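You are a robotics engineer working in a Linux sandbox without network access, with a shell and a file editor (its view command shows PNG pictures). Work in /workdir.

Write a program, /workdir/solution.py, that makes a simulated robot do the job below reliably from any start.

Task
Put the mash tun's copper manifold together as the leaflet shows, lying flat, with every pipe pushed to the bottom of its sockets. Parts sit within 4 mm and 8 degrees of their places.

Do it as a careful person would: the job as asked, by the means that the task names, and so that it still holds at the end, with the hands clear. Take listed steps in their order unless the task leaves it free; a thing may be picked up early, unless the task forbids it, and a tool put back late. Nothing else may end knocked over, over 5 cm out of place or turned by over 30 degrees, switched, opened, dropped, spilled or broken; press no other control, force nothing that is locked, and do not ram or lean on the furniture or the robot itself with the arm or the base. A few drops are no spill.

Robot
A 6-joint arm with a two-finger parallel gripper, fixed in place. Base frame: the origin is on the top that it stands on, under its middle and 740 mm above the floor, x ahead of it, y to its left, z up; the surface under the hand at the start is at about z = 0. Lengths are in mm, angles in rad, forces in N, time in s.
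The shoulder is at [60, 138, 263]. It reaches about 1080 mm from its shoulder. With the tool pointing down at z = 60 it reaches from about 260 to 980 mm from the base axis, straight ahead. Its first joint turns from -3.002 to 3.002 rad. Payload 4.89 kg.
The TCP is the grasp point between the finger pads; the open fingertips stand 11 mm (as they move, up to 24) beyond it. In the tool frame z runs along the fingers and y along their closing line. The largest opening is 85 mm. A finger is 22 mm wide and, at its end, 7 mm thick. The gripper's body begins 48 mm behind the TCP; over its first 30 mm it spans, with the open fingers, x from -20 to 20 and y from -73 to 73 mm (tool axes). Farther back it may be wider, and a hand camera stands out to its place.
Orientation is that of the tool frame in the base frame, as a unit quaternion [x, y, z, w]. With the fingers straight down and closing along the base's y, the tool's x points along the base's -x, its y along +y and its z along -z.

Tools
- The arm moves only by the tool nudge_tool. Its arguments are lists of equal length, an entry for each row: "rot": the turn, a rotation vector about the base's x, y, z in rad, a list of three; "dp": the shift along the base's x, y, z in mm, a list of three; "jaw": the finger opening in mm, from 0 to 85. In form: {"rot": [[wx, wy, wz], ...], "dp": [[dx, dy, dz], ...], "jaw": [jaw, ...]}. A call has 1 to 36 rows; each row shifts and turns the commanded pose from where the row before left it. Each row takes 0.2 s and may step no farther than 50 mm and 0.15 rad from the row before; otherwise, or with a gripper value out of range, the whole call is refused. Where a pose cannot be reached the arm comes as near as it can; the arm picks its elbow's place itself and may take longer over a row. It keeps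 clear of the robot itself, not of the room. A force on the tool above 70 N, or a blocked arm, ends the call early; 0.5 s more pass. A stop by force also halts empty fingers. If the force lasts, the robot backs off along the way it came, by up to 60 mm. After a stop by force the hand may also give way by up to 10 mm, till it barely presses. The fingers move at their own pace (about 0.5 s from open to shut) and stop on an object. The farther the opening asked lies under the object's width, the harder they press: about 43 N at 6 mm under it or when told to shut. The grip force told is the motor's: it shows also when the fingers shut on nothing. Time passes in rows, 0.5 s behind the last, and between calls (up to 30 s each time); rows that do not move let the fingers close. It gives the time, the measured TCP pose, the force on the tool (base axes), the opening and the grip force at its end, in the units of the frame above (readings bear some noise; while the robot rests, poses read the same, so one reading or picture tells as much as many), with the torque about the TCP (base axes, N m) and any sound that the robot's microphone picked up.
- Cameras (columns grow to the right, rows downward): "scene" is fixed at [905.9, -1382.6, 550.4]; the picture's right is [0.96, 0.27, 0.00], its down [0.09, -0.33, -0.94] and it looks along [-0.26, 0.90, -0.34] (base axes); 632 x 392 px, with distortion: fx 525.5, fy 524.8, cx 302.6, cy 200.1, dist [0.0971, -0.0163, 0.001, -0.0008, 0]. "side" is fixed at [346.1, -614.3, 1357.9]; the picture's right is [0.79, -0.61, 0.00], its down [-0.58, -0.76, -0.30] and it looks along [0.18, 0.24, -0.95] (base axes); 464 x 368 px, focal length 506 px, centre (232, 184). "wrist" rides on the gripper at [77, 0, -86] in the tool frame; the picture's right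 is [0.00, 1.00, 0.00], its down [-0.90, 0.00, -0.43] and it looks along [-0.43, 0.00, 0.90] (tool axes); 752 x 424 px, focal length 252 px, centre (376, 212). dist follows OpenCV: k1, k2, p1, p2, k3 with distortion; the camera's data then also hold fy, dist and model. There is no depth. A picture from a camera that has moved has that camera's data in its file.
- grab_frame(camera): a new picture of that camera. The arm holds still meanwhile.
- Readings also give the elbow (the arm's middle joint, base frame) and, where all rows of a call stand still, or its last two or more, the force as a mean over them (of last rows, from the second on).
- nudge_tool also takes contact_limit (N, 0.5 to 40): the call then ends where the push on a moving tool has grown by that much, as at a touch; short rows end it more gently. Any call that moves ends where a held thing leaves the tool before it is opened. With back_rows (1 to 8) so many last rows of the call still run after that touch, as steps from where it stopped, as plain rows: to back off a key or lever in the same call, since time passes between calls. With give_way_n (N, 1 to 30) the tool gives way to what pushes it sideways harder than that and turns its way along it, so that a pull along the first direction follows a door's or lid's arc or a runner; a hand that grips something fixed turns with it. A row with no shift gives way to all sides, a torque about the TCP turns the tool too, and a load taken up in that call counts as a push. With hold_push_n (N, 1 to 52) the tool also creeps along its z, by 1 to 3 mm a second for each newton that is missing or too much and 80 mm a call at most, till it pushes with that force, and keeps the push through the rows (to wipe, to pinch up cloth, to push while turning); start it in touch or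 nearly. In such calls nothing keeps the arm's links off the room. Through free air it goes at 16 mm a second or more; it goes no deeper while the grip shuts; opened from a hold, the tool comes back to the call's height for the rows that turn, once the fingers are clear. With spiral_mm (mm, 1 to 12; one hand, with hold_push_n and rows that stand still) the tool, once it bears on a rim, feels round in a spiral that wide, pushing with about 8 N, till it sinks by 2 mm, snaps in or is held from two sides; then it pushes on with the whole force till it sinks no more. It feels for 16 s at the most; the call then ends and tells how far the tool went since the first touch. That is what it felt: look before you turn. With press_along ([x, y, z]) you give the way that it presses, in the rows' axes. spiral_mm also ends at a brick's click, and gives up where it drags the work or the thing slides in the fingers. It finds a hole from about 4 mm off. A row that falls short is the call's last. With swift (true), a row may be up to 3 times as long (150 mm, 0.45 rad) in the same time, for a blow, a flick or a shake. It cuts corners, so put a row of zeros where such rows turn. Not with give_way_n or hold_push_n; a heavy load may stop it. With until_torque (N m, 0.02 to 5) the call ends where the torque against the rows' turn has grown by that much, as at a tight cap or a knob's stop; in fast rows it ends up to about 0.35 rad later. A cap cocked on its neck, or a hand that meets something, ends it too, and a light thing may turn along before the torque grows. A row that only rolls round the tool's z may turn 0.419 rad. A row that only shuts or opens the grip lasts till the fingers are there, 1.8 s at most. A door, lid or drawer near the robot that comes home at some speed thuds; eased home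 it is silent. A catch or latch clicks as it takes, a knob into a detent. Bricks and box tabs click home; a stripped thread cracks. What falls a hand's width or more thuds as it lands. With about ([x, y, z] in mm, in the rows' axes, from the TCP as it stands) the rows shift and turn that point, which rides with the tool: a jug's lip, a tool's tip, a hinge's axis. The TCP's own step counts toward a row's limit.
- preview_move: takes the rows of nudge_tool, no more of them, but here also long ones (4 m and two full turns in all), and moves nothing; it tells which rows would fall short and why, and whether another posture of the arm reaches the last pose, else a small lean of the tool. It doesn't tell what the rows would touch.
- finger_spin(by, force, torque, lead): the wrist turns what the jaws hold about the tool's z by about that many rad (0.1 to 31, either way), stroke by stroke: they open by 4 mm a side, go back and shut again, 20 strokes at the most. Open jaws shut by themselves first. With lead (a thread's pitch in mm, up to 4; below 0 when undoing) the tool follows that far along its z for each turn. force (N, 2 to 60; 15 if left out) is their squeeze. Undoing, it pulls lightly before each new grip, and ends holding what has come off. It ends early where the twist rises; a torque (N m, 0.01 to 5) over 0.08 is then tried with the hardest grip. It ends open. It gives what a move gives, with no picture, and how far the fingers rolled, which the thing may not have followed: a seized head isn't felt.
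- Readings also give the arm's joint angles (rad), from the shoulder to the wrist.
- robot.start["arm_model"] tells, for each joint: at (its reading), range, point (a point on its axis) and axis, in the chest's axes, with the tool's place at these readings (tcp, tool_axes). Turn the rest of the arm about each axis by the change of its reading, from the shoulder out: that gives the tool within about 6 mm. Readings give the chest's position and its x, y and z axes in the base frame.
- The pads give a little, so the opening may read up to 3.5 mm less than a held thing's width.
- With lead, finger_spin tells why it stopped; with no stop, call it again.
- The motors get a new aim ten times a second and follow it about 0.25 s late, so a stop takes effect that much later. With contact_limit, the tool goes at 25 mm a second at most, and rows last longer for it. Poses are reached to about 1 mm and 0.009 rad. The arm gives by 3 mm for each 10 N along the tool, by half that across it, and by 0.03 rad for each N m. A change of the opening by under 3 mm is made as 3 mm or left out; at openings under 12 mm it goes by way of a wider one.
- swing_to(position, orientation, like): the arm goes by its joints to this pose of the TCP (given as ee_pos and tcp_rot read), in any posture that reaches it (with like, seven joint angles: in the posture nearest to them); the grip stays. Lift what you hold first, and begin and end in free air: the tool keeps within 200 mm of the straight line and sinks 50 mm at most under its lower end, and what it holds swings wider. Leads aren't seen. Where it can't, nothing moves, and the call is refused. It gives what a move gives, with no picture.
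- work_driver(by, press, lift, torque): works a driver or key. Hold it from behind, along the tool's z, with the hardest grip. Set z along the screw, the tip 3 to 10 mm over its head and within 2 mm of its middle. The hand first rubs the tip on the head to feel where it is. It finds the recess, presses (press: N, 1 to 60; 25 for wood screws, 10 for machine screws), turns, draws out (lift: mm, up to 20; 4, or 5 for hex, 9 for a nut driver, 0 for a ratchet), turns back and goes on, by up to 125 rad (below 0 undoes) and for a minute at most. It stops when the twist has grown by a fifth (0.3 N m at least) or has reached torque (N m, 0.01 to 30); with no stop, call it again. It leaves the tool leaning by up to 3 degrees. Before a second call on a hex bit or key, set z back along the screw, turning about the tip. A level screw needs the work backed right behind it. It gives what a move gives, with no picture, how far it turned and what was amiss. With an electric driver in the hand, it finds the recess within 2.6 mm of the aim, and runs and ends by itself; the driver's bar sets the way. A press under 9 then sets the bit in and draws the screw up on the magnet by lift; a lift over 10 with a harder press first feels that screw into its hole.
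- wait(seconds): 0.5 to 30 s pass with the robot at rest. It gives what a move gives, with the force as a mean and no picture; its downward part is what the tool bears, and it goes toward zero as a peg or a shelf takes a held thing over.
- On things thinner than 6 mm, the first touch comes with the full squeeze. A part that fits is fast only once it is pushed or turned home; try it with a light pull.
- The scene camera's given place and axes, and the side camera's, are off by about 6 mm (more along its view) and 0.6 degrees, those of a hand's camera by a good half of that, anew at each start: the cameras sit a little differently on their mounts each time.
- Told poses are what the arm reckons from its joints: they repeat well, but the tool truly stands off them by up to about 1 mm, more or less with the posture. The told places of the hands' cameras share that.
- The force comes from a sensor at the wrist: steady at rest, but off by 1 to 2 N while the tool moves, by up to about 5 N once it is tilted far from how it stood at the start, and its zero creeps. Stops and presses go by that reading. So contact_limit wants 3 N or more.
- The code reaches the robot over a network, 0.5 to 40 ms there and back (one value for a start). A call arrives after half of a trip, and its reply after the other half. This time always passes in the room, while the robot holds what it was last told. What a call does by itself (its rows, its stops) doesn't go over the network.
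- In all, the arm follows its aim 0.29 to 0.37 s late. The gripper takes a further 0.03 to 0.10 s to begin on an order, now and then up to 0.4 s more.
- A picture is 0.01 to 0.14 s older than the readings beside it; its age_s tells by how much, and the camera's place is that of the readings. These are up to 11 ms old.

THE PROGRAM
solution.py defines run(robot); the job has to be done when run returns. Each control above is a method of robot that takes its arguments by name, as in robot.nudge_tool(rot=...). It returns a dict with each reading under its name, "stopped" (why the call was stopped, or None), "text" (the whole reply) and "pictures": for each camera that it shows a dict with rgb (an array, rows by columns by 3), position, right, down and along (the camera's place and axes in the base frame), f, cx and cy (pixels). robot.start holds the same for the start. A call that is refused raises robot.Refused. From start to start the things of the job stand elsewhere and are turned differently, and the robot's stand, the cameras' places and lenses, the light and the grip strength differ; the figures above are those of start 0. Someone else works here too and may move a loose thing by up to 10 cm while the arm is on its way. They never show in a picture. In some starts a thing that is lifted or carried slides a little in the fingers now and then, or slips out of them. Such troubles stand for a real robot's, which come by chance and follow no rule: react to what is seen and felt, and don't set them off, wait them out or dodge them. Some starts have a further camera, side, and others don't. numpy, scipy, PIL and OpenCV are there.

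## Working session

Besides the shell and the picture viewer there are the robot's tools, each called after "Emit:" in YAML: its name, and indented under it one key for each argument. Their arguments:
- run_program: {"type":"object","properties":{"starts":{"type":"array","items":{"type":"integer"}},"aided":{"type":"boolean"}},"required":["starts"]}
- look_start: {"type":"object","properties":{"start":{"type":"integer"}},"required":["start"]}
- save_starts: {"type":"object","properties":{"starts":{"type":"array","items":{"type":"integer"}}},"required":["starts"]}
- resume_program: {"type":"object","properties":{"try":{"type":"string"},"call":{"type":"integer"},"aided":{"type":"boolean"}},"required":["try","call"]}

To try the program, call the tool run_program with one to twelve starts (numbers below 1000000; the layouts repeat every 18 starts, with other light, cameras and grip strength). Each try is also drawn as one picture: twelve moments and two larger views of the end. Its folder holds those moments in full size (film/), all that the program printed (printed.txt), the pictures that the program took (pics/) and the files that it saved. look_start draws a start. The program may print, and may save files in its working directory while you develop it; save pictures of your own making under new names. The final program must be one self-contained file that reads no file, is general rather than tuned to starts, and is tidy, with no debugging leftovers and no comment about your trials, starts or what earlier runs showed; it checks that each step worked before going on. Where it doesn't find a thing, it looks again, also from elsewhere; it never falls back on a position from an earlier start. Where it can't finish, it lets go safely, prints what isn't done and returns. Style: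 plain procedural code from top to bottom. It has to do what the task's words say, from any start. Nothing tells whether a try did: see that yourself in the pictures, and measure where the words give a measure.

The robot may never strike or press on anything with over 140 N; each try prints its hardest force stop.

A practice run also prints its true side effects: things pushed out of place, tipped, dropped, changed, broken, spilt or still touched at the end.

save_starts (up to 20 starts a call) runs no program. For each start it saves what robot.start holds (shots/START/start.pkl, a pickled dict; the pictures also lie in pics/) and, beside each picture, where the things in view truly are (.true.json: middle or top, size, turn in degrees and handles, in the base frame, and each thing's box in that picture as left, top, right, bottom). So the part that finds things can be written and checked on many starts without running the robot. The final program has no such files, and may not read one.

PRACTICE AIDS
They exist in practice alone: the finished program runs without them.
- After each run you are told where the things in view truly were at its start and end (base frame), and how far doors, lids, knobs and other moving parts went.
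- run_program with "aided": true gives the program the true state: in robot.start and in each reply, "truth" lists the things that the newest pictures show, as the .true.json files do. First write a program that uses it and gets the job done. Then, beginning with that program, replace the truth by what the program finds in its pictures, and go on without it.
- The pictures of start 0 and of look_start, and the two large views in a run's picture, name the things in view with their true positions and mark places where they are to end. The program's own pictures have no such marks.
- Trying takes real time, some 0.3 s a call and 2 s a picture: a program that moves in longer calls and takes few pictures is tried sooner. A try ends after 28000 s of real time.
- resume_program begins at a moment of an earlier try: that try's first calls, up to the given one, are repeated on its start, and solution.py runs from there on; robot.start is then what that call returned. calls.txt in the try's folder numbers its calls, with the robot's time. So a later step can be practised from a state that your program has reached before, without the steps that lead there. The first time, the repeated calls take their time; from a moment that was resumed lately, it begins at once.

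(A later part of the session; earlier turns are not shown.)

```bash
cd /workdir && ls -la . src dev tmp | head -100 && wc -l src/*.py && cat dev/build.sh
```

```text
.:
total 96
drwxr-xr-x 10 agent agent  4096 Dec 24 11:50 .
drwxr-xr-x 22 root  root   4096 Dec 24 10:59 ..
drwxr-xr-x  2 agent agent  4096 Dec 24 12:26 __pycache__
drwxr-xr-x  2 agent agent  4096 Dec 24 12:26 dev
drwxr-xr-x  2 agent agent  4096 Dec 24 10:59 pics
drwxr-xr-x 35 agent agent  4096 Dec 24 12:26 runs
drwxr-xr-x 20 agent agent  4096 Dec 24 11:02 shots
-rw-r--r--  1 agent agent 54702 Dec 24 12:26 solution.py
drwxr-xr-x  2 agent agent  4096 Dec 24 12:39 src
drwxr-xr-x  3 agent agent  4096 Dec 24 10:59 start0
drwxr-xr-x  3 agent agent  4096 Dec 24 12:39 tmp

dev:
total 56
drwxr-xr-x  2 agent agent 4096 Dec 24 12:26 .
drwxr-xr-x 10 agent agent 4096 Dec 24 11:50 ..
-rw-r--r--  1 agent agent 3175 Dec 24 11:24 base.py
-rwxr-xr-x  1 agent agent  198 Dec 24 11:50 build.sh
-rw-r--r--  1 agent agent 1582 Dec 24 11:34 collect.py
-rw-r--r--  1 agent agent  328 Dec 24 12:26 e.py
-rw-r--r--  1 agent agent  828 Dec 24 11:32 e1.py
-rw-r--r--  1 agent agent 2138 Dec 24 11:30 g.py
-rw-r--r--  1 agent agent 3785 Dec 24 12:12 h.py
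-rw-r--r--  1 agent agent 1888 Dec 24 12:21 lay.py
-rw-r--r--  1 agent agent  784 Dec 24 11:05 m.py
-rwxr-xr-x  1 agent agent  126 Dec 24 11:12 p.sh
-rwxr-xr-x  1 agent agent  169 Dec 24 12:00 t.sh
-rw-r--r--  1 agent agent 3141 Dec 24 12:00 trace.py

src:
total 96
drwxr-xr-x  2 agent agent  4096 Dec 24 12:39 .
drwxr-xr-x 10 agent agent  4096 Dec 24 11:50 ..
-rw-r--r--  1 agent agent  2004 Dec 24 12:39 00_head.py
-rw-r--r--  1 agent agent  4989 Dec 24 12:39 10_arm.py
-rw-r--r--  1 agent agent  4459 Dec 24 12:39 20_shapes.py
-rw-r--r--  1 agent agent  8309 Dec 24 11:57 30_vision.py
-rw-r--r--  1 agent agent  4518 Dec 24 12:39 35_search.py
-rw-r--r--  1 agent agent  4048 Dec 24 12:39 38_routes.py
-rw-r--r--  1 agent agent  5765 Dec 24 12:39 40_room.py
-rw-r--r--  1 agent agent  3264 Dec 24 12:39 45_lost.py
-rw-r--r--  1 agent agent 13271 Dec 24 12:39 50_grasp.py
-rw-r--r--  1 agent agent  7556 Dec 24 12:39 60_join.py
-rw-r--r--  1 agent agent  6462 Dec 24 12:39 70_job.py

tmp:
total 14676
drwxr-xr-x  3 agent agent    4096 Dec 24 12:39 .
drwxr-xr-x 10 agent agent    4096 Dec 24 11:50 ..
-rw-r--r--  1 agent agent 1717222 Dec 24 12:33 a.png
-rw-r--r--  1 agent agent 1241861 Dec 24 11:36 b.png
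-rw-r--r--  1 agent agent    5117 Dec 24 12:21 lay0.pkl
-rw-r--r--  1 agent agent    6844 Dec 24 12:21 lay1.pkl
-rw-r--r--  1 agent agent    5120 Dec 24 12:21 lay10.pkl
-rw-r--r--  1 agent agent    7202 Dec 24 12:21 lay11.pkl
-rw-r--r--  1 agent agent    5121 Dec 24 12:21 lay12.pkl
-rw-r--r--  1 agent agent    7209 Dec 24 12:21 lay13.pkl
-rw-r--r--  1 agent agent    5109 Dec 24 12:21 lay14.pkl
-rw-r--r--  1 agent agent    5122 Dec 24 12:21 lay15.pkl
-rw-r--r--  1 agent agent    7212 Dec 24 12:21 lay16.pkl
-rw-r--r--  1 agent agent    5108 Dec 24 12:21 lay17.pkl
-rw-r--r--  1 agent agent    4947 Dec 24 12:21 lay2.pkl
-rw-r--r--  1 agent agent    5119 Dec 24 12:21 lay3.pkl
-rw-r--r--  1 agent agent    6962 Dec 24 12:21 lay4.pkl
-rw-r--r--  1 agent agent    5119 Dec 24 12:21 lay5.pkl
-rw-r--r--  1 agent agent    5113 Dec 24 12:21 lay6.pkl
-rw-r--r--  1 agent agent    5120 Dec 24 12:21 lay7.pkl
-rw-r--r--  1 agent agent    5120 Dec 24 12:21 lay8.pkl
-rw-r--r--  1 agent agent    6971 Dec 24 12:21 lay9.pkl
-rw-r--r--  1 agent agent     928 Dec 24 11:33 s.py
-rw-r--r--  1 agent agent 3469661 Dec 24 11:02 scene0.png
-rw-r--r--  1 agent agent 3530142 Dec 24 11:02 scene1.png
-rw-r--r--  1 agent agent 2523151 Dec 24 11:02 side0.png
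-rw-r--r--  1 agent agent 2310312 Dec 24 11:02 side1.png
drwxr-xr-x  2 agent agent    4096 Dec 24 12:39 src_v1
-rw-r--r--  1 agent agent     916 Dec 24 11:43 t1.py
-rw-r--r--  1 agent agent    1161 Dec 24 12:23 t10.py
-rw-r--r--  1 agent agent    1872 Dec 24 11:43 t2.py
-rw-r--r--  1 agent agent    1592 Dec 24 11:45 t3.py
-rw-r--r--  1 agent agent    1559 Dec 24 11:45 t4.py
-rw-r--r--  1 agent agent    1125 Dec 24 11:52 t5.py
-rw-r--r--  1 agent agent    1049 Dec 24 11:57 t6.py
-rw-r--r--  1 agent agent    1692 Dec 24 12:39 t7.py
-rw-r--r--  1 agent agent     182 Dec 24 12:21 t8.py
-rw-r--r--  1 agent agent    1261 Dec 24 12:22 t9.py
-rw-r--r--  1 agent agent     536 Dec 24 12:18 v1.py
-rw-r--r--  1 agent agent     805 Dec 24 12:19 v2.py
-rw-r--r--  1 agent agent     994 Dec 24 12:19 v3.py
   76 src/00_head.py
  116 src/10_arm.py
   94 src/20_shapes.py
  184 src/30_vision.py
   94 src/35_search.py
   94 src/38_routes.py
  121 src/40_room.py
   78 src/45_lost.py
  301 src/50_grasp.py
  164 src/60_join.py
  152 src/70_job.py
 1474 total
#!/bin/bash
cd /workdir
if [ "$1" = final ]; then cat src/*.py | grep -v '#D$' > solution.py; else cat src/*.py dev/trace.py > solution.py; fi
python3 -m py_compile solution.py && wc -l solution.py
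```

```bash
cd /workdir && cat src/00_head.py src/10_arm.py src/20_shapes.py
```

```text
"""Put the mash tun's copper manifold together, in the order of its leaflet.

The joints are loose slip fits, so the manifold is built where it is to stay: flat on the
bench, with its back along the edge of the screwed-down pipe board, which takes the pushes.
Every part is found, and every joint is checked, by fitting its outline in the wrist camera.
Lengths are in mm and angles in rad, in the robot's base frame.
"""
from functools import lru_cache
from itertools import islice, product
from types import SimpleNamespace

import cv2
import numpy as np
from scipy import ndimage
from scipy.spatial.transform import Rotation

X, Y, Z = np.eye(3)
st = SimpleNamespace()


class Trouble(Exception):
    """A step did not work."""


# ---------------------------------------------------------------- geometry

def unit(v):
    return v / np.linalg.norm(v, axis=-1, keepdims=True)


def cross(a, b):
    return np.array([a[1] * b[2] - a[2] * b[1], a[2] * b[0] - a[0] * b[2], a[0] * b[1] - a[1] * b[0]])


def wrap(angle):
    return (angle + np.pi) % (2 * np.pi) - np.pi


def level(angle):
    """The level unit vector with this bearing."""
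    return np.array([np.cos(angle), np.sin(angle), 0.0])


def bearing(v):
    return np.arctan2(v[1], v[0])


def flat(v):
    return v * np.array([1.0, 1.0, 0.0])


def turn(rotvec):
    return Rotation.from_rotvec(rotvec).as_matrix()


def rotvec(R):
    return Rotation.from_matrix(R).as_rotvec()


def hand(heading, lean=(0.0, 0.0, 0.0)):
    """The tool pointing down with its camera looking along `heading`, then leant."""
    x = -level(heading)
    return turn(lean) @ np.column_stack([x, np.cross(-Z, x), -Z])


def tilt(towards, angle):
    """The turn that swings something that points down this far towards a bearing."""
    return angle * level(towards - np.pi / 2)


def heading_and_lean(R):
    axis = np.cross(-Z, R[:, 2])
    lean = axis / np.sinc(np.arccos(np.clip(-R[2, 2], -1, 1)) / np.pi)
    return bearing(-(turn(-lean) @ R)[:, 0]), lean


# ---------------------------------------------------------------- the arm

def read_arm(model):
    """Link lengths and joint ranges from the robot's description of itself."""
    point = np.array(model["point"]) + st.reply["chest position"]
    tcp = np.array(model["tcp"]) + st.reply["chest position"]
    side, tool_z = np.array(model["axis"][1]), np.array(model["tool_axes"][2])

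    def span(a, b):
        return np.linalg.norm(np.cross(point[b] - point[a], side))

    tool = (tcp - point[5]) @ tool_z
    st.arm = SimpleNamespace(
        shoulder=point[0], upper=span(1, 3), fore=span(3, 4), tool=tool,
        aside=(point[5] - point[0]) @ side, wrist_side=(point[5] - point[4]) @ side,
        wrist=np.linalg.norm(tcp - tool * tool_z - point[5]),
        bend=model["range"][3], roll=model["range"][6][1])


def posture(p, R):
    """Where the arm's wrist and forearm are for a tool pose, and how much reach and roll are left."""
    a = st.arm
    hub = p - a.tool * R[:, 2]
    out = flat(hub - a.shoulder)
    base = bearing(out) - np.arcsin(min(1.0, a.aside / np.linalg.norm(out)))
    side = level(base + np.pi / 2)
    back = unit(cross(side, R[:, 2]))
    wrist = hub + a.wrist * back
    inward = a.shoulder + a.aside * side - wrist
    stretch = np.linalg.norm(inward)
    longest, shortest = np.sqrt(a.upper ** 2 + a.fore ** 2 + 2 * a.upper * a.fore * np.cos(a.bend))
    along = min(1.0, (a.fore ** 2 + stretch ** 2 - a.upper ** 2) / (2 * a.fore * stretch))
    forearm = (along * inward + np.sqrt(max(0.0, 1 - along ** 2)) * cross(side, inward)) / stretch
    return SimpleNamespace(
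        base=base, roll=np.arctan2(cross(back, R[:, 0]) @ R[:, 2], back @ R[:, 0]),
        spare=min(longest - stretch, stretch - shortest, np.linalg.norm(out) - 255.0),
        joints=np.array([hub, wrist] + [wrist - a.wrist_side * side + d * forearm for d in (0, 70, 140, 210)]))


def reachable(p, R, spare=4.0):
    q = posture(p, R)
    return q.spare > spare and abs(q.roll) < st.arm.roll - 0.08


def tool_pose():
    """The measured pose of the tool."""
    return np.array(st.reply["ee_pos"], float), Rotation.from_quat(st.reply["tcp_rot"]).as_matrix()


def path(p0, R0, p1, R1, step, swing=0.14):
    """Poses along a straight way, with the wrist rolled the way round that its joint allows."""
    ends = []
    for p, R in ((p0, R0), (p1, R1)):
        q = posture(p, R)
        heading, lean = heading_and_lean(R)
        ends.append((q.base - q.roll + wrap(heading - q.base + q.roll), lean))
    (h0, l0), (h1, l1) = ends
    angle = abs(h1 - h0) + np.linalg.norm(l1 - l0)
    n = int(np.ceil(max(np.linalg.norm(p1 - p0) / step, angle / swing, 1e-6)))
    return [(p0 + (p1 - p0) * t, hand(h0 + (h1 - h0) * t, l0 + (l1 - l0) * t))
            for t in np.arange(1, n + 1) / n]


def move(*legs, jaw=None, step=45.0, rest=0, **limits):
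    """Go through poses (p, R) or (p, R, step); True if nothing stopped the arm."""
    if jaw is not None:
        st.jaw = float(np.clip(jaw, 0.0, 85.0))
    poses = [st.aim]
    for leg in legs:
        if len(poses) > 1:
            poses.append(poses[-1])
        poses += path(*poses[-1], leg[0], leg[1], leg[2] if len(leg) > 2 else step)
    poses += [poses[-1]] * max(rest, 2 - len(poses))
    for k in range(0, len(poses) - 1, 36):
        pairs = list(zip(poses[k:k + 36], poses[k + 1:k + 37]))
        st.reply = st.robot.nudge_tool(
            rot=[rotvec(b[1] @ a[1].T).tolist() for a, b in pairs],
            dp=[(b[0] - a[0]).tolist() for a, b in pairs], jaw=[st.jaw] * len(pairs), **limits)
        follow_aim(pairs[0][0], pairs[-1][1], bool(limits))
        follow_load()
        if st.reply["stopped"] or "out of reach" in st.reply["text"]:
            log("STOP", st.reply["stopped"][:45] if st.reply["stopped"] else "reach")  #D
            return False
    return True


def shift(offset, **options):
    return move((st.aim[0] + offset, st.aim[1]), **options)


def follow_aim(start, end, feeling):
    """Keep track of the commanded pose, about which the joints stick and slip by a millimetre."""
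    (p, R), way = tool_pose(), end[0] - start[0]
    miss, twist = p - end[0], rotvec(R @ end[1].T)
    if st.reply["stopped"] and way.any():
        end = end[0] + unit(way) * (unit(way) @ miss), end[1]
        miss = p - end[0]
    share = 0.25 * (not feeling and np.linalg.norm(way) > 5)
    if np.linalg.norm(miss) > 4 or np.linalg.norm(twist) > 0.03:
        share = 1.0
    st.aim = end[0] + share * miss, turn(share * twist) @ end[1]


def follow_load():
    """Keep track of what the hand holds, and notice when it is gone."""
    t = st.held
    if t is None:
        return
    p, R = tool_pose()
    t.p, t.R = p + R @ t.hold[0], R @ t.hold[1]
    if st.reply["grip_width"] < t.width - 5.0:
        log("SLIP", tell(t), "after %.1f s" % (st.reply["time"] - t.since), st.reply["stopped"])  #D
        st.held, t.lost = None, True
        raise Trouble(f"the {t.kind} slipped out of the fingers")


# ---------------------------------------------------------------- shapes

ARM, SOCKET, PITCH = 30.0, 18.0, 84.0      # a fitting's arm, a socket's depth, prong to prong
PIPE_R, FITTING_R, BOARD = 11.0, 13.0, 6.0
LENGTH = {"short pipe": 60.0, "drilled pipe": 160.0, "riser": 105.0, "stop end": 20.0, "hose tail": 52.0}
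FACETS = unit(np.array([d for d in np.ndindex(5, 5, 5) if np.gcd.reduce(np.array(d) - 2) == 1]) - 2.0)


def solid(points):
    """A convex solid: its points, and how far it reaches along each of FACETS."""
    points = np.reshape(points, (-1, 3)).astype(float)
    return SimpleNamespace(points=points, low=points.min(0), high=points.max(0), reach=(points @ FACETS.T).max(0))


def rod(a, b, radius, sides=48):
    axis = unit(b - a)
    across = unit(np.cross(axis, [1.0, 2.0, 3.0]))
    ring = turn(np.outer(np.arange(sides) * 2 * np.pi / sides, axis)) @ (radius * across)
    return np.array([a + ring, b + ring])


def ball(radius):
    return np.array([rod(np.zeros(3), Z, radius * np.cos(a))[0] + Z * radius * np.sin(a)
                     for a in np.linspace(-1.5, 1.5, 23)])


def loft(low, high, grid=(2, 2, 2)):
    """Points filling the space between two level rectangles (x0, x1, y0, y1, z)."""
    points = []
    for x0, x1, y0, y1, z in np.linspace(low, high, grid[2]):
        points += [(x, y, z) for x in np.linspace(x0, x1, grid[0]) for y in np.linspace(y0, y1, grid[1])]
    return np.array(points)


def box(x0, x1, y0, y1, z0, z1, grid=(2, 2, 2)):
    return loft((x0, x1, y0, y1, z0), (x0, x1, y0, y1, z1), grid)


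# Pipes, stop ends and the hose tail lie along their own x, which points out of the socket.
# The tee's run is along its x and the elbow has an arm there; both have another along -y.
SHAPES = {kind: [solid(points) for points in solids] for kind, solids in {
    "tee": [rod(-ARM * X, ARM * X, FITTING_R), rod(0 * X, -ARM * Y, FITTING_R), rod(0 * X, ARM * Z, FITTING_R)],
    "elbow": [rod(0 * X, ARM * X, FITTING_R), rod(0 * X, -ARM * Y, FITTING_R), ball(FITTING_R)],
    "short pipe": [rod(-30 * X, 30 * X, PIPE_R)],
    "drilled pipe": [rod(-80 * X, 80 * X, PIPE_R)],
    "riser": [rod(-52.5 * X, 52.5 * X, PIPE_R)],
    "stop end": [rod(-10 * X, 10 * X, FITTING_R)],
    "hose tail": [rod(0 * X, 26 * X, FITTING_R), rod(-26 * X, 0 * X, 6.3)],
    "long board": [box(-75, 75, -146.5, 83.5, 0, BOARD)],
    "small board": [box(-85, 85, -50, 50, 0, BOARD)],
    "block": [box(-22, 22, -22, 22, 0, 22)],
    "leaflet": [loft((-210, 210, 0, 200, 0), (-210, 210, 133, 136, 266), (9, 2, 9))],
}.items()}
UPRIGHT = turn(np.pi / 2 * Y)              # x points down


def thing(kind, p, R=np.eye(3)):
    return SimpleNamespace(kind=kind, p=np.array(p, float), R=np.array(R, float), lost=False, fitted=False, tried=[])


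def corners(t):
    return t.p + np.vstack([s.points for s in SHAPES[t.kind]]) @ t.R.T


def seat(t, way):
    """The pipe's end or the socket's bottom that faces most nearly along `way`: its place and its axis."""
    depth = {"tee": ARM - SOCKET, "elbow": ARM - SOCKET, "stop end": 10 - SOCKET, "hose tail": 26 - SOCKET}
    axes = {"tee": [X, -X, -Y, Z], "elbow": [X, -Y], "stop end": [X], "hose tail": [X]}.get(t.kind, [X, -X])
    axis = max((t.R @ a for a in axes), key=lambda a: a @ way)
    return t.p + axis * (depth[t.kind] if t.kind in depth else LENGTH[t.kind] / 2), axis


def radius(kind):
    return PIPE_R if kind in ("short pipe", "drilled pipe", "riser") else FITTING_R


def fingertip(opening):
    """How far the fingertips stand beyond the TCP."""
    return np.interp(opening, [22, 26, 43, 60, 85], [24.0, 23.8, 22.2, 18.9, 11.0])


@lru_cache(maxsize=None)
def hand_pieces(opening):
    """The hand as convex clouds of points, in the tool's frame."""
    y, tip = opening / 2, fingertip(opening)
    finger = [loft((-11, 11, y, y + 7, tip), (-11, 11, y, y + 14, tip - 10), (4, 2, 3)),
              loft((-11, 11, y, y + 14, tip - 15), (-11, 11, y, y + 15, tip - 38), (4, 2, 4)),
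              loft((-14, 14, y + 1, y + 25, tip - 39), (-19, 19, 5, 72, -75), (3, 4, 5))]
    body = [box(-20, 20, -40, 40, -50, -75, (3, 6, 2)), box(-20, 20, -72, 72, -75, -100, (3, 9, 2)),
            box(38, 100, -15, 15, -125, -76, (5, 3, 4)), box(-56, -32, -17, 17, -120, -80, (2, 3, 3))]
    column = np.vstack([rod(-z * Z, -(z + 17) * Z, 41.0, 16) for z in range(100, 300, 34)]).reshape(-1, 3)
    return finger + [piece * [1, -1, 1] for piece in finger] + body + [column]
```

```bash
cd /workdir && cat src/30_vision.py src/35_search.py src/38_routes.py src/40_room.py
```

```text
# ---------------------------------------------------------------- pictures

def develop(picture):
    """A wrist picture with its colours split into what tells copper, brass, wood and paper."""
    rgb = picture["rgb"].astype(np.float32)
    if picture.get("dist") is not None:
        f, fy = picture["f"], picture.get("fy", picture["f"])
        lens = np.array([[f, 0, picture["cx"]], [0, fy, picture["cy"]], [0, 0, 1]], float)
        plain = np.array([[f, 0, picture["cx"]], [0, f, picture["cy"]], [0, 0, 1]], float)
        rgb = cv2.undistort(rgb, lens, np.array(picture["dist"], float), None, plain)
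    sample = rgb[::4, ::4].reshape(-1, 3)
    grey = sample[(np.ptp(sample, axis=1) < 0.3 * sample.max(1)) & (sample.max(1) > 45)]
    bench = np.median(grey / grey.mean(1, keepdims=True), axis=0) * np.median(grey.mean(1))
    r, g, b = cv2.split(cv2.GaussianBlur(rgb * (100 / bench).astype(np.float32), (0, 0), 0.6))
    light = (r + g + b) / 3
    warm, red = r - b, r - 1.45 * g + 0.45 * b
    coloured = warm > 0.25 * light + 5
    copper = coloured & (red > 0.31 * warm)
    glare = (rgb.max(2) > 240) & ~copper
    view = SimpleNamespace(
        p=np.array(picture["position"], float), f=picture["f"],
        R=np.column_stack([picture["right"], picture["down"], picture["along"]]),
        centre=np.array([picture["cx"], picture["cy"]]) - 0.5, shape=light.shape, white=np.minimum(r, b),
        edges={"copper": 120 * red / (light + 15), "brass": 70 * warm / (light + 15), "wood": 0.5 * warm},
        stuff={"copper": np.where(glare, 0, 2.0 * copper - 1),
               "wood": np.where(copper | glare, 0, 2.0 * coloured - 1),
               "brass": np.where(coloured & ~copper, 1.0 * (warm > 0.58 * light), np.where(glare, 0, -1))},
        tool=tool_pose(), opening=st.reply["grip_width"])
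    mask_hand(view)
    return view


def mask_hand(view):
    view.hand = np.zeros(view.shape, np.uint8)
    for piece in hand_pieces(round(view.opening))[:8]:
        paint(view.hand, project(view, view.tool[0] + piece @ view.tool[1].T))
    view.hand = grow(view.hand, 3 if st.mount.any() else 12)


def look():
    return develop(st.robot.grab_frame(camera="wrist")["pictures"]["wrist"])


def camera(view, mount=None):
    """The camera's place and axes, set right by what is known of its mount."""
    mount = st.mount if mount is None else mount
    return view.p + view.R @ mount[:3], view.R @ turn(mount[3:])


def project(view, points, mount=None):
    p, R = camera(view, mount)
    seen = (points - p) @ R
    return view.f * seen[..., :2] / np.maximum(seen[..., 2:], 4.0) + view.centre


def on_level(view, pixel, z):
    """The point at height z that a pixel shows."""
    p, R = camera(view)
    ray = R @ np.append((pixel - view.centre) / view.f, 1.0)
    return p + ray * (z - p[2]) / min(ray[2], -1e-3)


def sample(image, pixels, outside=0.0, smooth=False):
    grid = pixels.reshape(-1, 2)[:, ::-1].T
    return ndimage.map_coordinates(image, grid, order=int(smooth), cval=outside).reshape(pixels.shape[:-1])


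def paint(mask, pixels):
    corners = np.round(cv2.convexHull(np.clip(pixels, -2e4, 2e4).astype(np.float32)) * 16).astype(np.int32)
    cv2.fillConvexPoly(mask, corners, 1, shift=4)


def grow(mask, pixels):
    return cv2.dilate(mask, cv2.getStructuringElement(cv2.MORPH_ELLIPSE, (2 * pixels + 1,) * 2))


def silhouette(view, things, shape=None, corner=(0, 0)):
    mask = np.zeros(shape or view.shape, np.uint8)
    for t in things:
        for s in SHAPES[t.kind]:
            paint(mask, project(view, t.p + s.points @ t.R.T) - corner)
    return mask


def material(kind):
    return {"hose tail": "brass", "leaflet": "paper", "long board": "wood", "small board": "wood",
            "block": "wood"}.get(kind, "copper")


def hidden(view, kind, ignore=None):
    """Where the hand or a known thing would be mistaken for a thing of this kind, or hide it."""
    others = [t for t in st.things if t is not ignore and not t.lost
              and not (material(kind) == "copper" and t.kind.endswith("board"))]
    return view.hand | silhouette(view, others)


def outline(view, t, covered):
    """The free stretches of a thing's outline: points in its frame, pixels and outward normals."""
    points, normals = [], []
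    for s in SHAPES[t.kind]:
        pixels = project(view, t.p + s.points @ t.R.T)
        ring = cv2.convexHull(pixels.astype(np.float32), returnPoints=False)[:, 0]
        ring = np.append(ring, ring[0])
        sides = np.diff(pixels[ring], axis=0)
        way = np.append(0.0, np.cumsum(np.linalg.norm(sides, axis=1)))
        at = np.arange(0.1, way[-1], max(1.5, way[-1] / 500))
        k = np.searchsorted(way, at) - 1
        share = ((at - way[k]) / (way[k + 1] - way[k]))[:, None]
        points.append(s.points[ring[k]] * (1 - share) + s.points[ring[k + 1]] * share)
        normals.append(unit(sides[k])[:, ::-1] * [1, -1])
    points, normals = np.vstack(points), np.vstack(normals)
    pixels = project(view, t.p + points @ t.R.T)
    free = sample(silhouette(view, [t]), pixels + 2.2 * normals) == 0
    for offset in (-3.0, 0.0, 3.0):
        free &= sample(covered, pixels + offset * normals, outside=1) == 0
    return points[free], pixels[free], normals[free]


def edge_offsets(image, pixels, normals, reach):
    """How far along each normal the picture's edge lies; nan where there is none."""
    steps = np.arange(-reach - 1.0, reach + 1.01, 0.5)
    profile = sample(image, pixels[:, None] + steps[:, None] * normals[:, None], np.nan, smooth=True)
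    drop = np.nan_to_num(profile[:, :-2] - profile[:, 2:])
    before, peak, after = drop[:, :-2], drop[:, 1:-1], drop[:, 2:]
    liking = np.exp(-0.5 * (steps[2:-2] / reach) ** 2) * (peak >= np.maximum(before, after))
    k = np.arange(len(drop)), np.argmax(peak * liking, axis=1)
    fine = 0.25 * (after - before)[k] / np.maximum((2 * peak - before - after)[k], 1e-3)
    return np.where((peak * liking)[k] > 4.0, steps[k[1] + 2] + fine, np.nan)


def freedoms(shifts=(), turns=()):
    """The ways in which a fit may move a thing, each as long as is likely."""
    return np.array([np.append(v, np.zeros(3)) for v in shifts] + [np.append(np.zeros(3), v) for v in turns]).T


def upright(t):
    return t.kind in LENGTH and abs(t.R[2, 0]) > 0.7


def fit(views, t, free=None, reaches=(5, 4, 3, 2, 2), mount=False):
    """Move a thing, and the camera's mount if asked, until its outline lies on the pictures' edges.

    Returns the share of the outline that the pictures bear out.
    """
    if free is None:
        free = freedoms([10 * X, 10 * Y], [] if upright(t) else [0.3 * Z])
    n = free.shape[1]
    p0, R0, mount0 = t.p, t.R, st.mount
    x = np.zeros(n + 1 + 6 * mount)

    def unpack(x):
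        twist = free @ x[:n]
        change = x[n + 1:] * np.repeat([4.0, 0.007], 3) if mount else 0.0
        return p0 + twist[:3], turn(twist[3:]) @ R0, mount0 + change

    def misses(x, matches):
        p, R, m = unpack(x)
        return np.concatenate([((project(view, p + points @ R.T, m) - edge) * normals).sum(1) + 0.3 * x[n]
                               for view, points, edge, normals in matches])

    covers = [hidden(view, t.kind, t) for view in views]
    for reach in reaches:
        matches, total = [], 0
        for view, covered in zip(views, covers):
            points, pixels, normals = outline(view, t, covered)
            offsets = edge_offsets(view.edges[material(t.kind)], pixels, normals, reach)
            ok = np.isfinite(offsets)
            matches.append((view, points[ok], (pixels + offsets[:, None] * normals)[ok], normals[ok]))
            total += len(ok)
        if sum(len(m[1]) for m in matches) < 12:
            return 0.0
        miss = misses(x, matches)
        slope = np.column_stack([(misses(x + d, matches) - miss) / 1e-3 for d in 1e-3 * np.eye(len(x))])
        change = np.zeros(len(x))
        for _ in range(5):
            weight = 1 / (1 + ((miss + slope @ change) / (0.25 * reach)) ** 2)
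            change = -np.linalg.solve(slope.T * weight @ slope + np.eye(len(x)), slope.T * weight @ miss + x)
        x = x + change
        t.p, t.R, st.mount = unpack(x)
    t.miss = misses(x, matches)  #D
    t.bias = 0.3 * x[n]  #D
    return np.count_nonzero(np.abs(misses(x, matches)) < 1.0) / total


def rests(kind):
    """The ways in which a thing can rest on the bench: its turn, its height, the yaws to try."""
    round_trip, half = np.radians(np.arange(0, 360, 10)), np.radians(np.arange(0, 180, 6))
    if kind in ("tee", "elbow"):
        return [(np.eye(3), FITTING_R, round_trip)]
    if kind not in LENGTH:
        return [(np.eye(3), 0.0, half)]
    lying = (np.eye(3), radius(kind), round_trip if kind == "hose tail" else half)
    return [lying] if kind == "drilled pipe" else [(UPRIGHT, LENGTH[kind] / 2, [0.0]), lying]


def stencil(view, t):
    """+1 on a thing's silhouette and -1 on a band round it, with the pixel of its corner."""
    pixels = project(view, corners(t))
    band = int(np.clip(0.12 * np.ptp(pixels, axis=0).min(), 2, 8))
    corner = np.floor(pixels.min(0)).astype(int) - band - 1
    size = np.minimum(np.ceil(pixels.max(0)).astype(int) + band + 2 - corner, 900)
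    inside = silhouette(view, [t], tuple(size[::-1]), corner)
    return 2.0 * inside.astype(np.float32) - grow(inside, band), corner


def cutout(image, corner, shape):
    shift = np.array([[1, 0, -corner[0]], [0, 1, -corner[1]]], np.float32)
    return cv2.warpAffine(image, shift, (int(shape[1]), int(shape[0])), flags=cv2.INTER_NEAREST)


def evidence(view, kind, ignore=None):
    """+1 where a picture shows a kind's material, -1 where it does not, 0 where it cannot tell."""
    return (view.stuff[material(kind)] * (hidden(view, kind, ignore) == 0)).astype(np.float32)


def agreement(views, t, enough=0.6):
    """How well the pictures that show a thing's place agree with its being there, from -1 to 1."""
    marks = []
    for view in views:
        pattern, corner = stencil(view, t)
        seen = pattern * cutout(evidence(view, t.kind, t), corner, pattern.shape)
        marks.append(np.array([seen.sum(), np.abs(seen).sum()]) / max(np.count_nonzero(pattern), 1))
    good, shown = np.sum(marks, axis=0)
    return good / max(shown, enough)


def search(view, kind, near=None, within=150.0, raised=0.0):
    """Things of a kind that a picture may show on the bench, or that far above it, the likeliest first."""
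    marks = evidence(view, kind)
    blobs = marks > 0 if material(kind) != "wood" else (view.stuff["wood"] >= 0) & (view.hand == 0)
    blobs = cv2.morphologyEx(blobs.astype(np.uint8), cv2.MORPH_CLOSE, np.ones((3, 3)))
    _, _, boxes, centres = cv2.connectedComponentsWithStats(blobs)
    found = []
    for (left, top, width, height, area), centre in zip(boxes[1:], centres[1:]):
        for R, z, yaws in rests(kind) if area > 25 else []:
            p = on_level(view, centre, z + raised)
            if np.linalg.norm(p) > 1190 or (near is not None and np.linalg.norm(flat(p - near)) > within):
                continue
            if not 0.3 < area / np.count_nonzero(stencil(view, thing(kind, p, R))[0] > 0) < 4:
                continue
            best = (0.35, None)
            for yaw in yaws:
                t = thing(kind, p, turn(yaw * Z) @ R)
                pattern, corner = stencil(view, t)
                slack = np.array([width, height]) // 2 + 2
                window = cutout(marks, corner - slack, pattern.shape + 2 * slack[::-1])
                _, score, _, at = cv2.minMaxLoc(cv2.matchTemplate(window, pattern, cv2.TM_CCORR))
                if score / np.count_nonzero(pattern) > best[0]:
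                    t.p = on_level(view, centre + at - slack, z + raised)
                    best = (score / np.count_nonzero(pattern), t)
            if best[1] is not None:
                found.append(best)
    return [t for _, t in sorted(found, key=lambda pair: -pair[0])]


def best_match(views, kind, near=None, within=150.0, least=0.68):
    """The thing of a kind that all these pictures agree on best, or None."""
    best = (least, None)
    for view in views:
        for t in search(view, kind, near, within)[:3]:
            score = 0.4 * fit([view], t) + 0.6 * min(agreement([view], t), agreement(views, t) + 0.1)
            if score > best[0]:
                best = (score, t)
                t.score = score  #D
    return best[1]


def track(views, t, free=None, reach=8):
    """Follow a thing that is about where it was; False, with its place kept, if it is not there."""
    before = t.p, t.R
    support = fit(views, t, free, reaches=(reach, 5, 3, 2, 2))
    t.seen = "%.2f/%.2f" % (support, agreement(views, t, 0.1))  #D
    if support > 0.5 and agreement(views, t, 0.1) > 0.45:
        return True
    t.p, t.R = before
    return False


# ---------------------------------------------------------------- keeping clear

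def distance(points, t):
    """About how near a cloud of points comes to a thing; 40 stands for far."""
    local, least = (points - t.p) @ t.R, 40.0
    for s in SHAPES[t.kind]:
        near = local[np.all((local > s.low - least) & (local < s.high + least), axis=1)]
        if len(near):
            least = min(least, (near @ FACETS.T - s.reach).max(1).min())
    return least


def hand_cloud(opening, load=None):
    """Points on the hand, and on a load (kind, place and turn in the tool's frame)."""
    clouds = list(hand_pieces(round(opening)))
    if load is not None:
        kind, p, R = load
        clouds += [p + np.linspace(*np.split(s.points[::6], 2), 9).reshape(-1, 3) @ R.T for s in SHAPES[kind]]
    return np.vstack(clouds)


def room(p, R, cloud, ignore=()):
    """How near the hand at a pose, or its arm, comes to any known thing, and the hand's lowest height."""
    points, least = p + cloud @ R.T, 30.0
    arm = (posture(p, R).joints[:, None] + 55 * FACETS[::3]).reshape(-1, 3)
    low, high = points.min(0) - 120, points.max(0) + 120
    for t in st.things:
        if t.lost or t is st.held or any(t is s for s in ignore):
            continue
        if t.kind == "leaflet":
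            least = min(least, distance(points, t) - 8, distance(arm, t) - 8)
        elif t is st.board or np.all((t.p > low) & (t.p < high)):
            least = min(least, distance(points, t))
        if t.p[2] > 40:
            least = min(least, distance(arm, t))
    return least, points[:, 2].min()


def drawn_back(p, R, height):
    """A pose moved back along the fingers until the TCP is at least that high."""
    p = p + R[:, 2] * max(0.0, height - p[2]) / R[2, 2]
    for _ in range(20):
        if posture(p, R).spare < 3:
            p = p - 5 * unit(flat(p))
    return p, R


def route(p, R, opening):
    """The lowest clear way to a pose: up, across, perhaps by way of the open bench, and down."""
    start, goal = st.aim, (p, R)
    cloud = hand_cloud(opening, st.held and (st.held.kind, *st.held.hold))
    floor = 25.0 if st.held or np.linalg.norm(flat(p - start[0])) < 60 else 58.0
    if p[2] > 200 and any(t.lost for t in st.things):
        floor = 125.0 - 85.0 * (st.held is not None)

    def clear(a, b, need, lowest):
        for pose in path(*a, *b, 12.0, 0.1):
            if not reachable(*pose, spare=0.0):
                return False
            near, low = room(*pose, cloud)
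            if near < need or low < lowest:
                return False
        return True

    out, back = min(8.0, room(*start, cloud)[0] - 1), min(8.0, room(*goal, cloud)[0] - 1)
    if min(out, back) > 5 and clear(start, goal, min(out, back), floor):
        return [goal]
    for detour in (False, True):
        for height in (55, 70, 90, 120, 160, 210, 270, 340):
            a, b = drawn_back(*start, height), drawn_back(*goal, height)
            if not (clear(start, a, out, -5) and clear(b, goal, back, -5)):
                continue
            hub = on_board(st.board, 260, -170, height + 20)
            for vias in [[(hub, a[1])], [(hub, b[1])], [(hub, a[1]), (hub, b[1])]] if detour else [[]]:
                stops = [a] + vias + [b]
                if all(clear(*leg, 7.0, floor) for leg in zip(stops, stops[1:])):
                    first = [(*a, 20.0)] if np.linalg.norm(a[0] - start[0]) > 0.5 else []
                    return first + stops[1:] + ([(*goal, 20.0)] if np.linalg.norm(b[0] - p) > 0.5 else [])
    return None


def travel(p, R, jaw=None):
    """Go to a pose by a clear way; empty fingers close as it begins and open when it ends."""
    jaw = st.jaw if jaw is None or st.held else jaw
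    narrow = min(jaw, st.jaw)
    legs = route(p, R, st.held.width if st.held else narrow)
    if legs is None:
        raise Trouble("there is no clear way for the hand")
    if not move(*legs, jaw=narrow, rest=1):
        raise Trouble("the arm was stopped on its way")
    if jaw > narrow + 1:
        move(jaw=jaw)


# ---------------------------------------------------------------- the bench

def on_board(board, u, v, z=0.0):
    return board.p + board.R @ [u, v, z]


def stocked(board):
    """What a board holds, where it has its places for them."""
    along = board.R @ turn(np.pi / 2 * Z)
    if board.kind == "long board":
        return [thing(kind, on_board(board, u, v, BOARD + radius(kind)), along)
                for kind, v in (("drilled pipe", 0), ("stop end", -122)) for u in (50, 0, -50)]
    return [thing("short pipe", on_board(board, -40, v, BOARD + PIPE_R), board.R) for v in (-25, 25)] + [
        thing("riser", on_board(board, 51, 24, BOARD + 52.5), UPRIGHT)]


def find_board(views, kind):
    """A board is told from other wood, and its ends from each other, by what it holds."""
    best = (0.45, None)
    for view in views:
        for board in search(view, kind)[:4]:
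            fit([view], board, reaches=(8, 5, 3, 2))
            middle = SHAPES[kind][0].points.mean(0) * [1, 1, 0]
            for t in (board, thing(kind, board.p + 2 * board.R @ middle, board.R @ turn(np.pi * Z))):
                score = min(agreement([view], t), 0.3 + np.mean([agreement([view], s) for s in stocked(t)]))
                if score > best[0]:
                    best = (score, t)
                    t.score = score  #D
    return best[1]


def find_leaflets(views):
    """The leaflets that stand behind the boards, by the white of their lower edges and corners."""
    rise = unit(np.array([0, 133.0, 266.0]))
    border = [(u * X + 7 * rise, u * X - 7 * Y) for u in np.linspace(-200, 200, 9)]
    border += [(side * 203 * X + up * rise, side * 217 * X + up * rise) for side in (-1, 1) for up in (8, 20, 40, 70)]
    whites = [np.where(view.hand | silhouette(view, st.things), np.nan, np.log(view.white + 10)) for view in views]

    def scores(places):
        R = st.board.R @ turn(np.outer(places[:, 2], Z))
        points = np.einsum("nij,kmj->nkmi", R, border) + (st.board.p + places[:, :2] @ st.board.R.T[:2])[:, None, None]
        seen = np.array([sample(white, project(view, points), np.nan) for view, white in zip(views, whites)])
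        contrast = np.clip((seen[..., 0] - seen[..., 1]) / 0.3, -1, 1)
        return np.nansum(contrast, (0, 2)) / (np.isfinite(contrast).sum((0, 2)) + 6)

    places = np.mgrid[-700:1100:10, 60:240:6, -0.15:0.16:0.03].reshape(3, -1).T
    marks, leaflets = scores(places), []
    while marks.max() > 0.45:
        close = places[np.argmax(marks)] + np.mgrid[-12:13:2, -8:9:2, -0.03:0.031:0.01].reshape(3, -1).T
        fine = scores(close)
        u, v, yaw = close[fine > fine.max() - 0.02].mean(0)
        leaflets.append(thing("leaflet", on_board(st.board, u, v), st.board.R @ turn(yaw * Z)))
        leaflets[-1].score = fine.max()  #D
        marks[np.abs(places[:, 0] - u) < 400] = 0
    return leaflets


def look_from(point, heading, lean=0.0):
    """Take a picture with the camera at a point, or as near to it as the arm reaches."""
    R = hand(heading, tilt(bearing(point), lean))
    p = point - R @ st.lens
    for _ in range(40):
        if posture(p, R).spare < 10:
            p = p + 10 * unit(flat(p)) * (1 if np.linalg.norm(flat(p)) < 500 else -1)
    travel(p, R, jaw=85)
    return look()


def overviews():
    """Pictures of the bench from one place after another."""
    wall = bearing(st.board.R[:, 1])
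    for u, v, z, heading, lean in ((220, -200, 380, 0, 0), (330, -60, 400, 0, 0), (430, -130, 380, -1.0, 0.2),
                                   (500, -20, 330, -0.4, 0.45), (250, -300, 330, -1.6, 0), (40, -150, 330, 0.5, 0),
                                   (150, -20, 330, -2.6, 0), (560, -120, 300, 0.2, 0.45)):
        try:
            yield look_from(on_board(st.board, u, v, z), wall + heading, lean)
        except Trouble:
            continue


def survey():
    """Find the boards, the leaflets and every part, and learn how the camera sits on the hand."""
    st.things, st.mount, (p, R) = [], np.zeros(6), st.aim
    move((flat(p) + max(p[2], 380) * Z, R), jaw=85)
    for azimuth in (0.0, -0.6, 0.6, -1.2, 1.2):
        move((430 * level(azimuth) + 380 * Z, hand(azimuth)), rest=1)
        views = [look()]
        st.board = find_board(views, "long board")
        if st.board is not None:
            break
    else:
        raise Trouble("the board with the drilled pipes is not to be seen")
    st.things = [st.board] + stocked(st.board)
    wall = bearing(st.board.R[:, 1])
    for u, v, z, heading in ((0, 0, 300, np.pi), (-70, -35, 200, -np.pi / 2), (0, -110, 200, 0)):
        views.append(look_from(on_board(st.board, u, v, z), wall + heading))
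    more = overviews()
    views += islice(more, 3)
    if fit(views, st.board, reaches=(14, 10, 6, 4, 3, 2, 2), mount=True) < 0.4:
        raise Trouble("the pictures of the pipe board do not agree")
    for view in views:
        mask_hand(view)
    st.things = [st.board] + stocked(st.board)
    st.things += find_leaflets(views)
    wanted = ["small board", "tee", "elbow", "elbow", "hose tail"]
    while True:
        for kind in list(wanted):
            t = find_board(views, kind) if kind == "small board" else best_match(views[4:], kind)
            if t is not None:
                wanted.remove(kind)
                st.things.append(t)
                if kind == "small board":
                    st.things += stocked(t) + [thing("block", on_board(t, 51, 24), t.R)]
        if not wanted:
            log("survey", st.mount[:3], np.degrees(st.mount[3:]), *[tell(t) for t in st.things if t.kind in ("leaflet", "tee", "elbow", "hose tail")])  #D
            return
        views.append(next(more, None))
        if views[-1] is None:
            raise Trouble("not to be seen: " + ", ".join(wanted))
```

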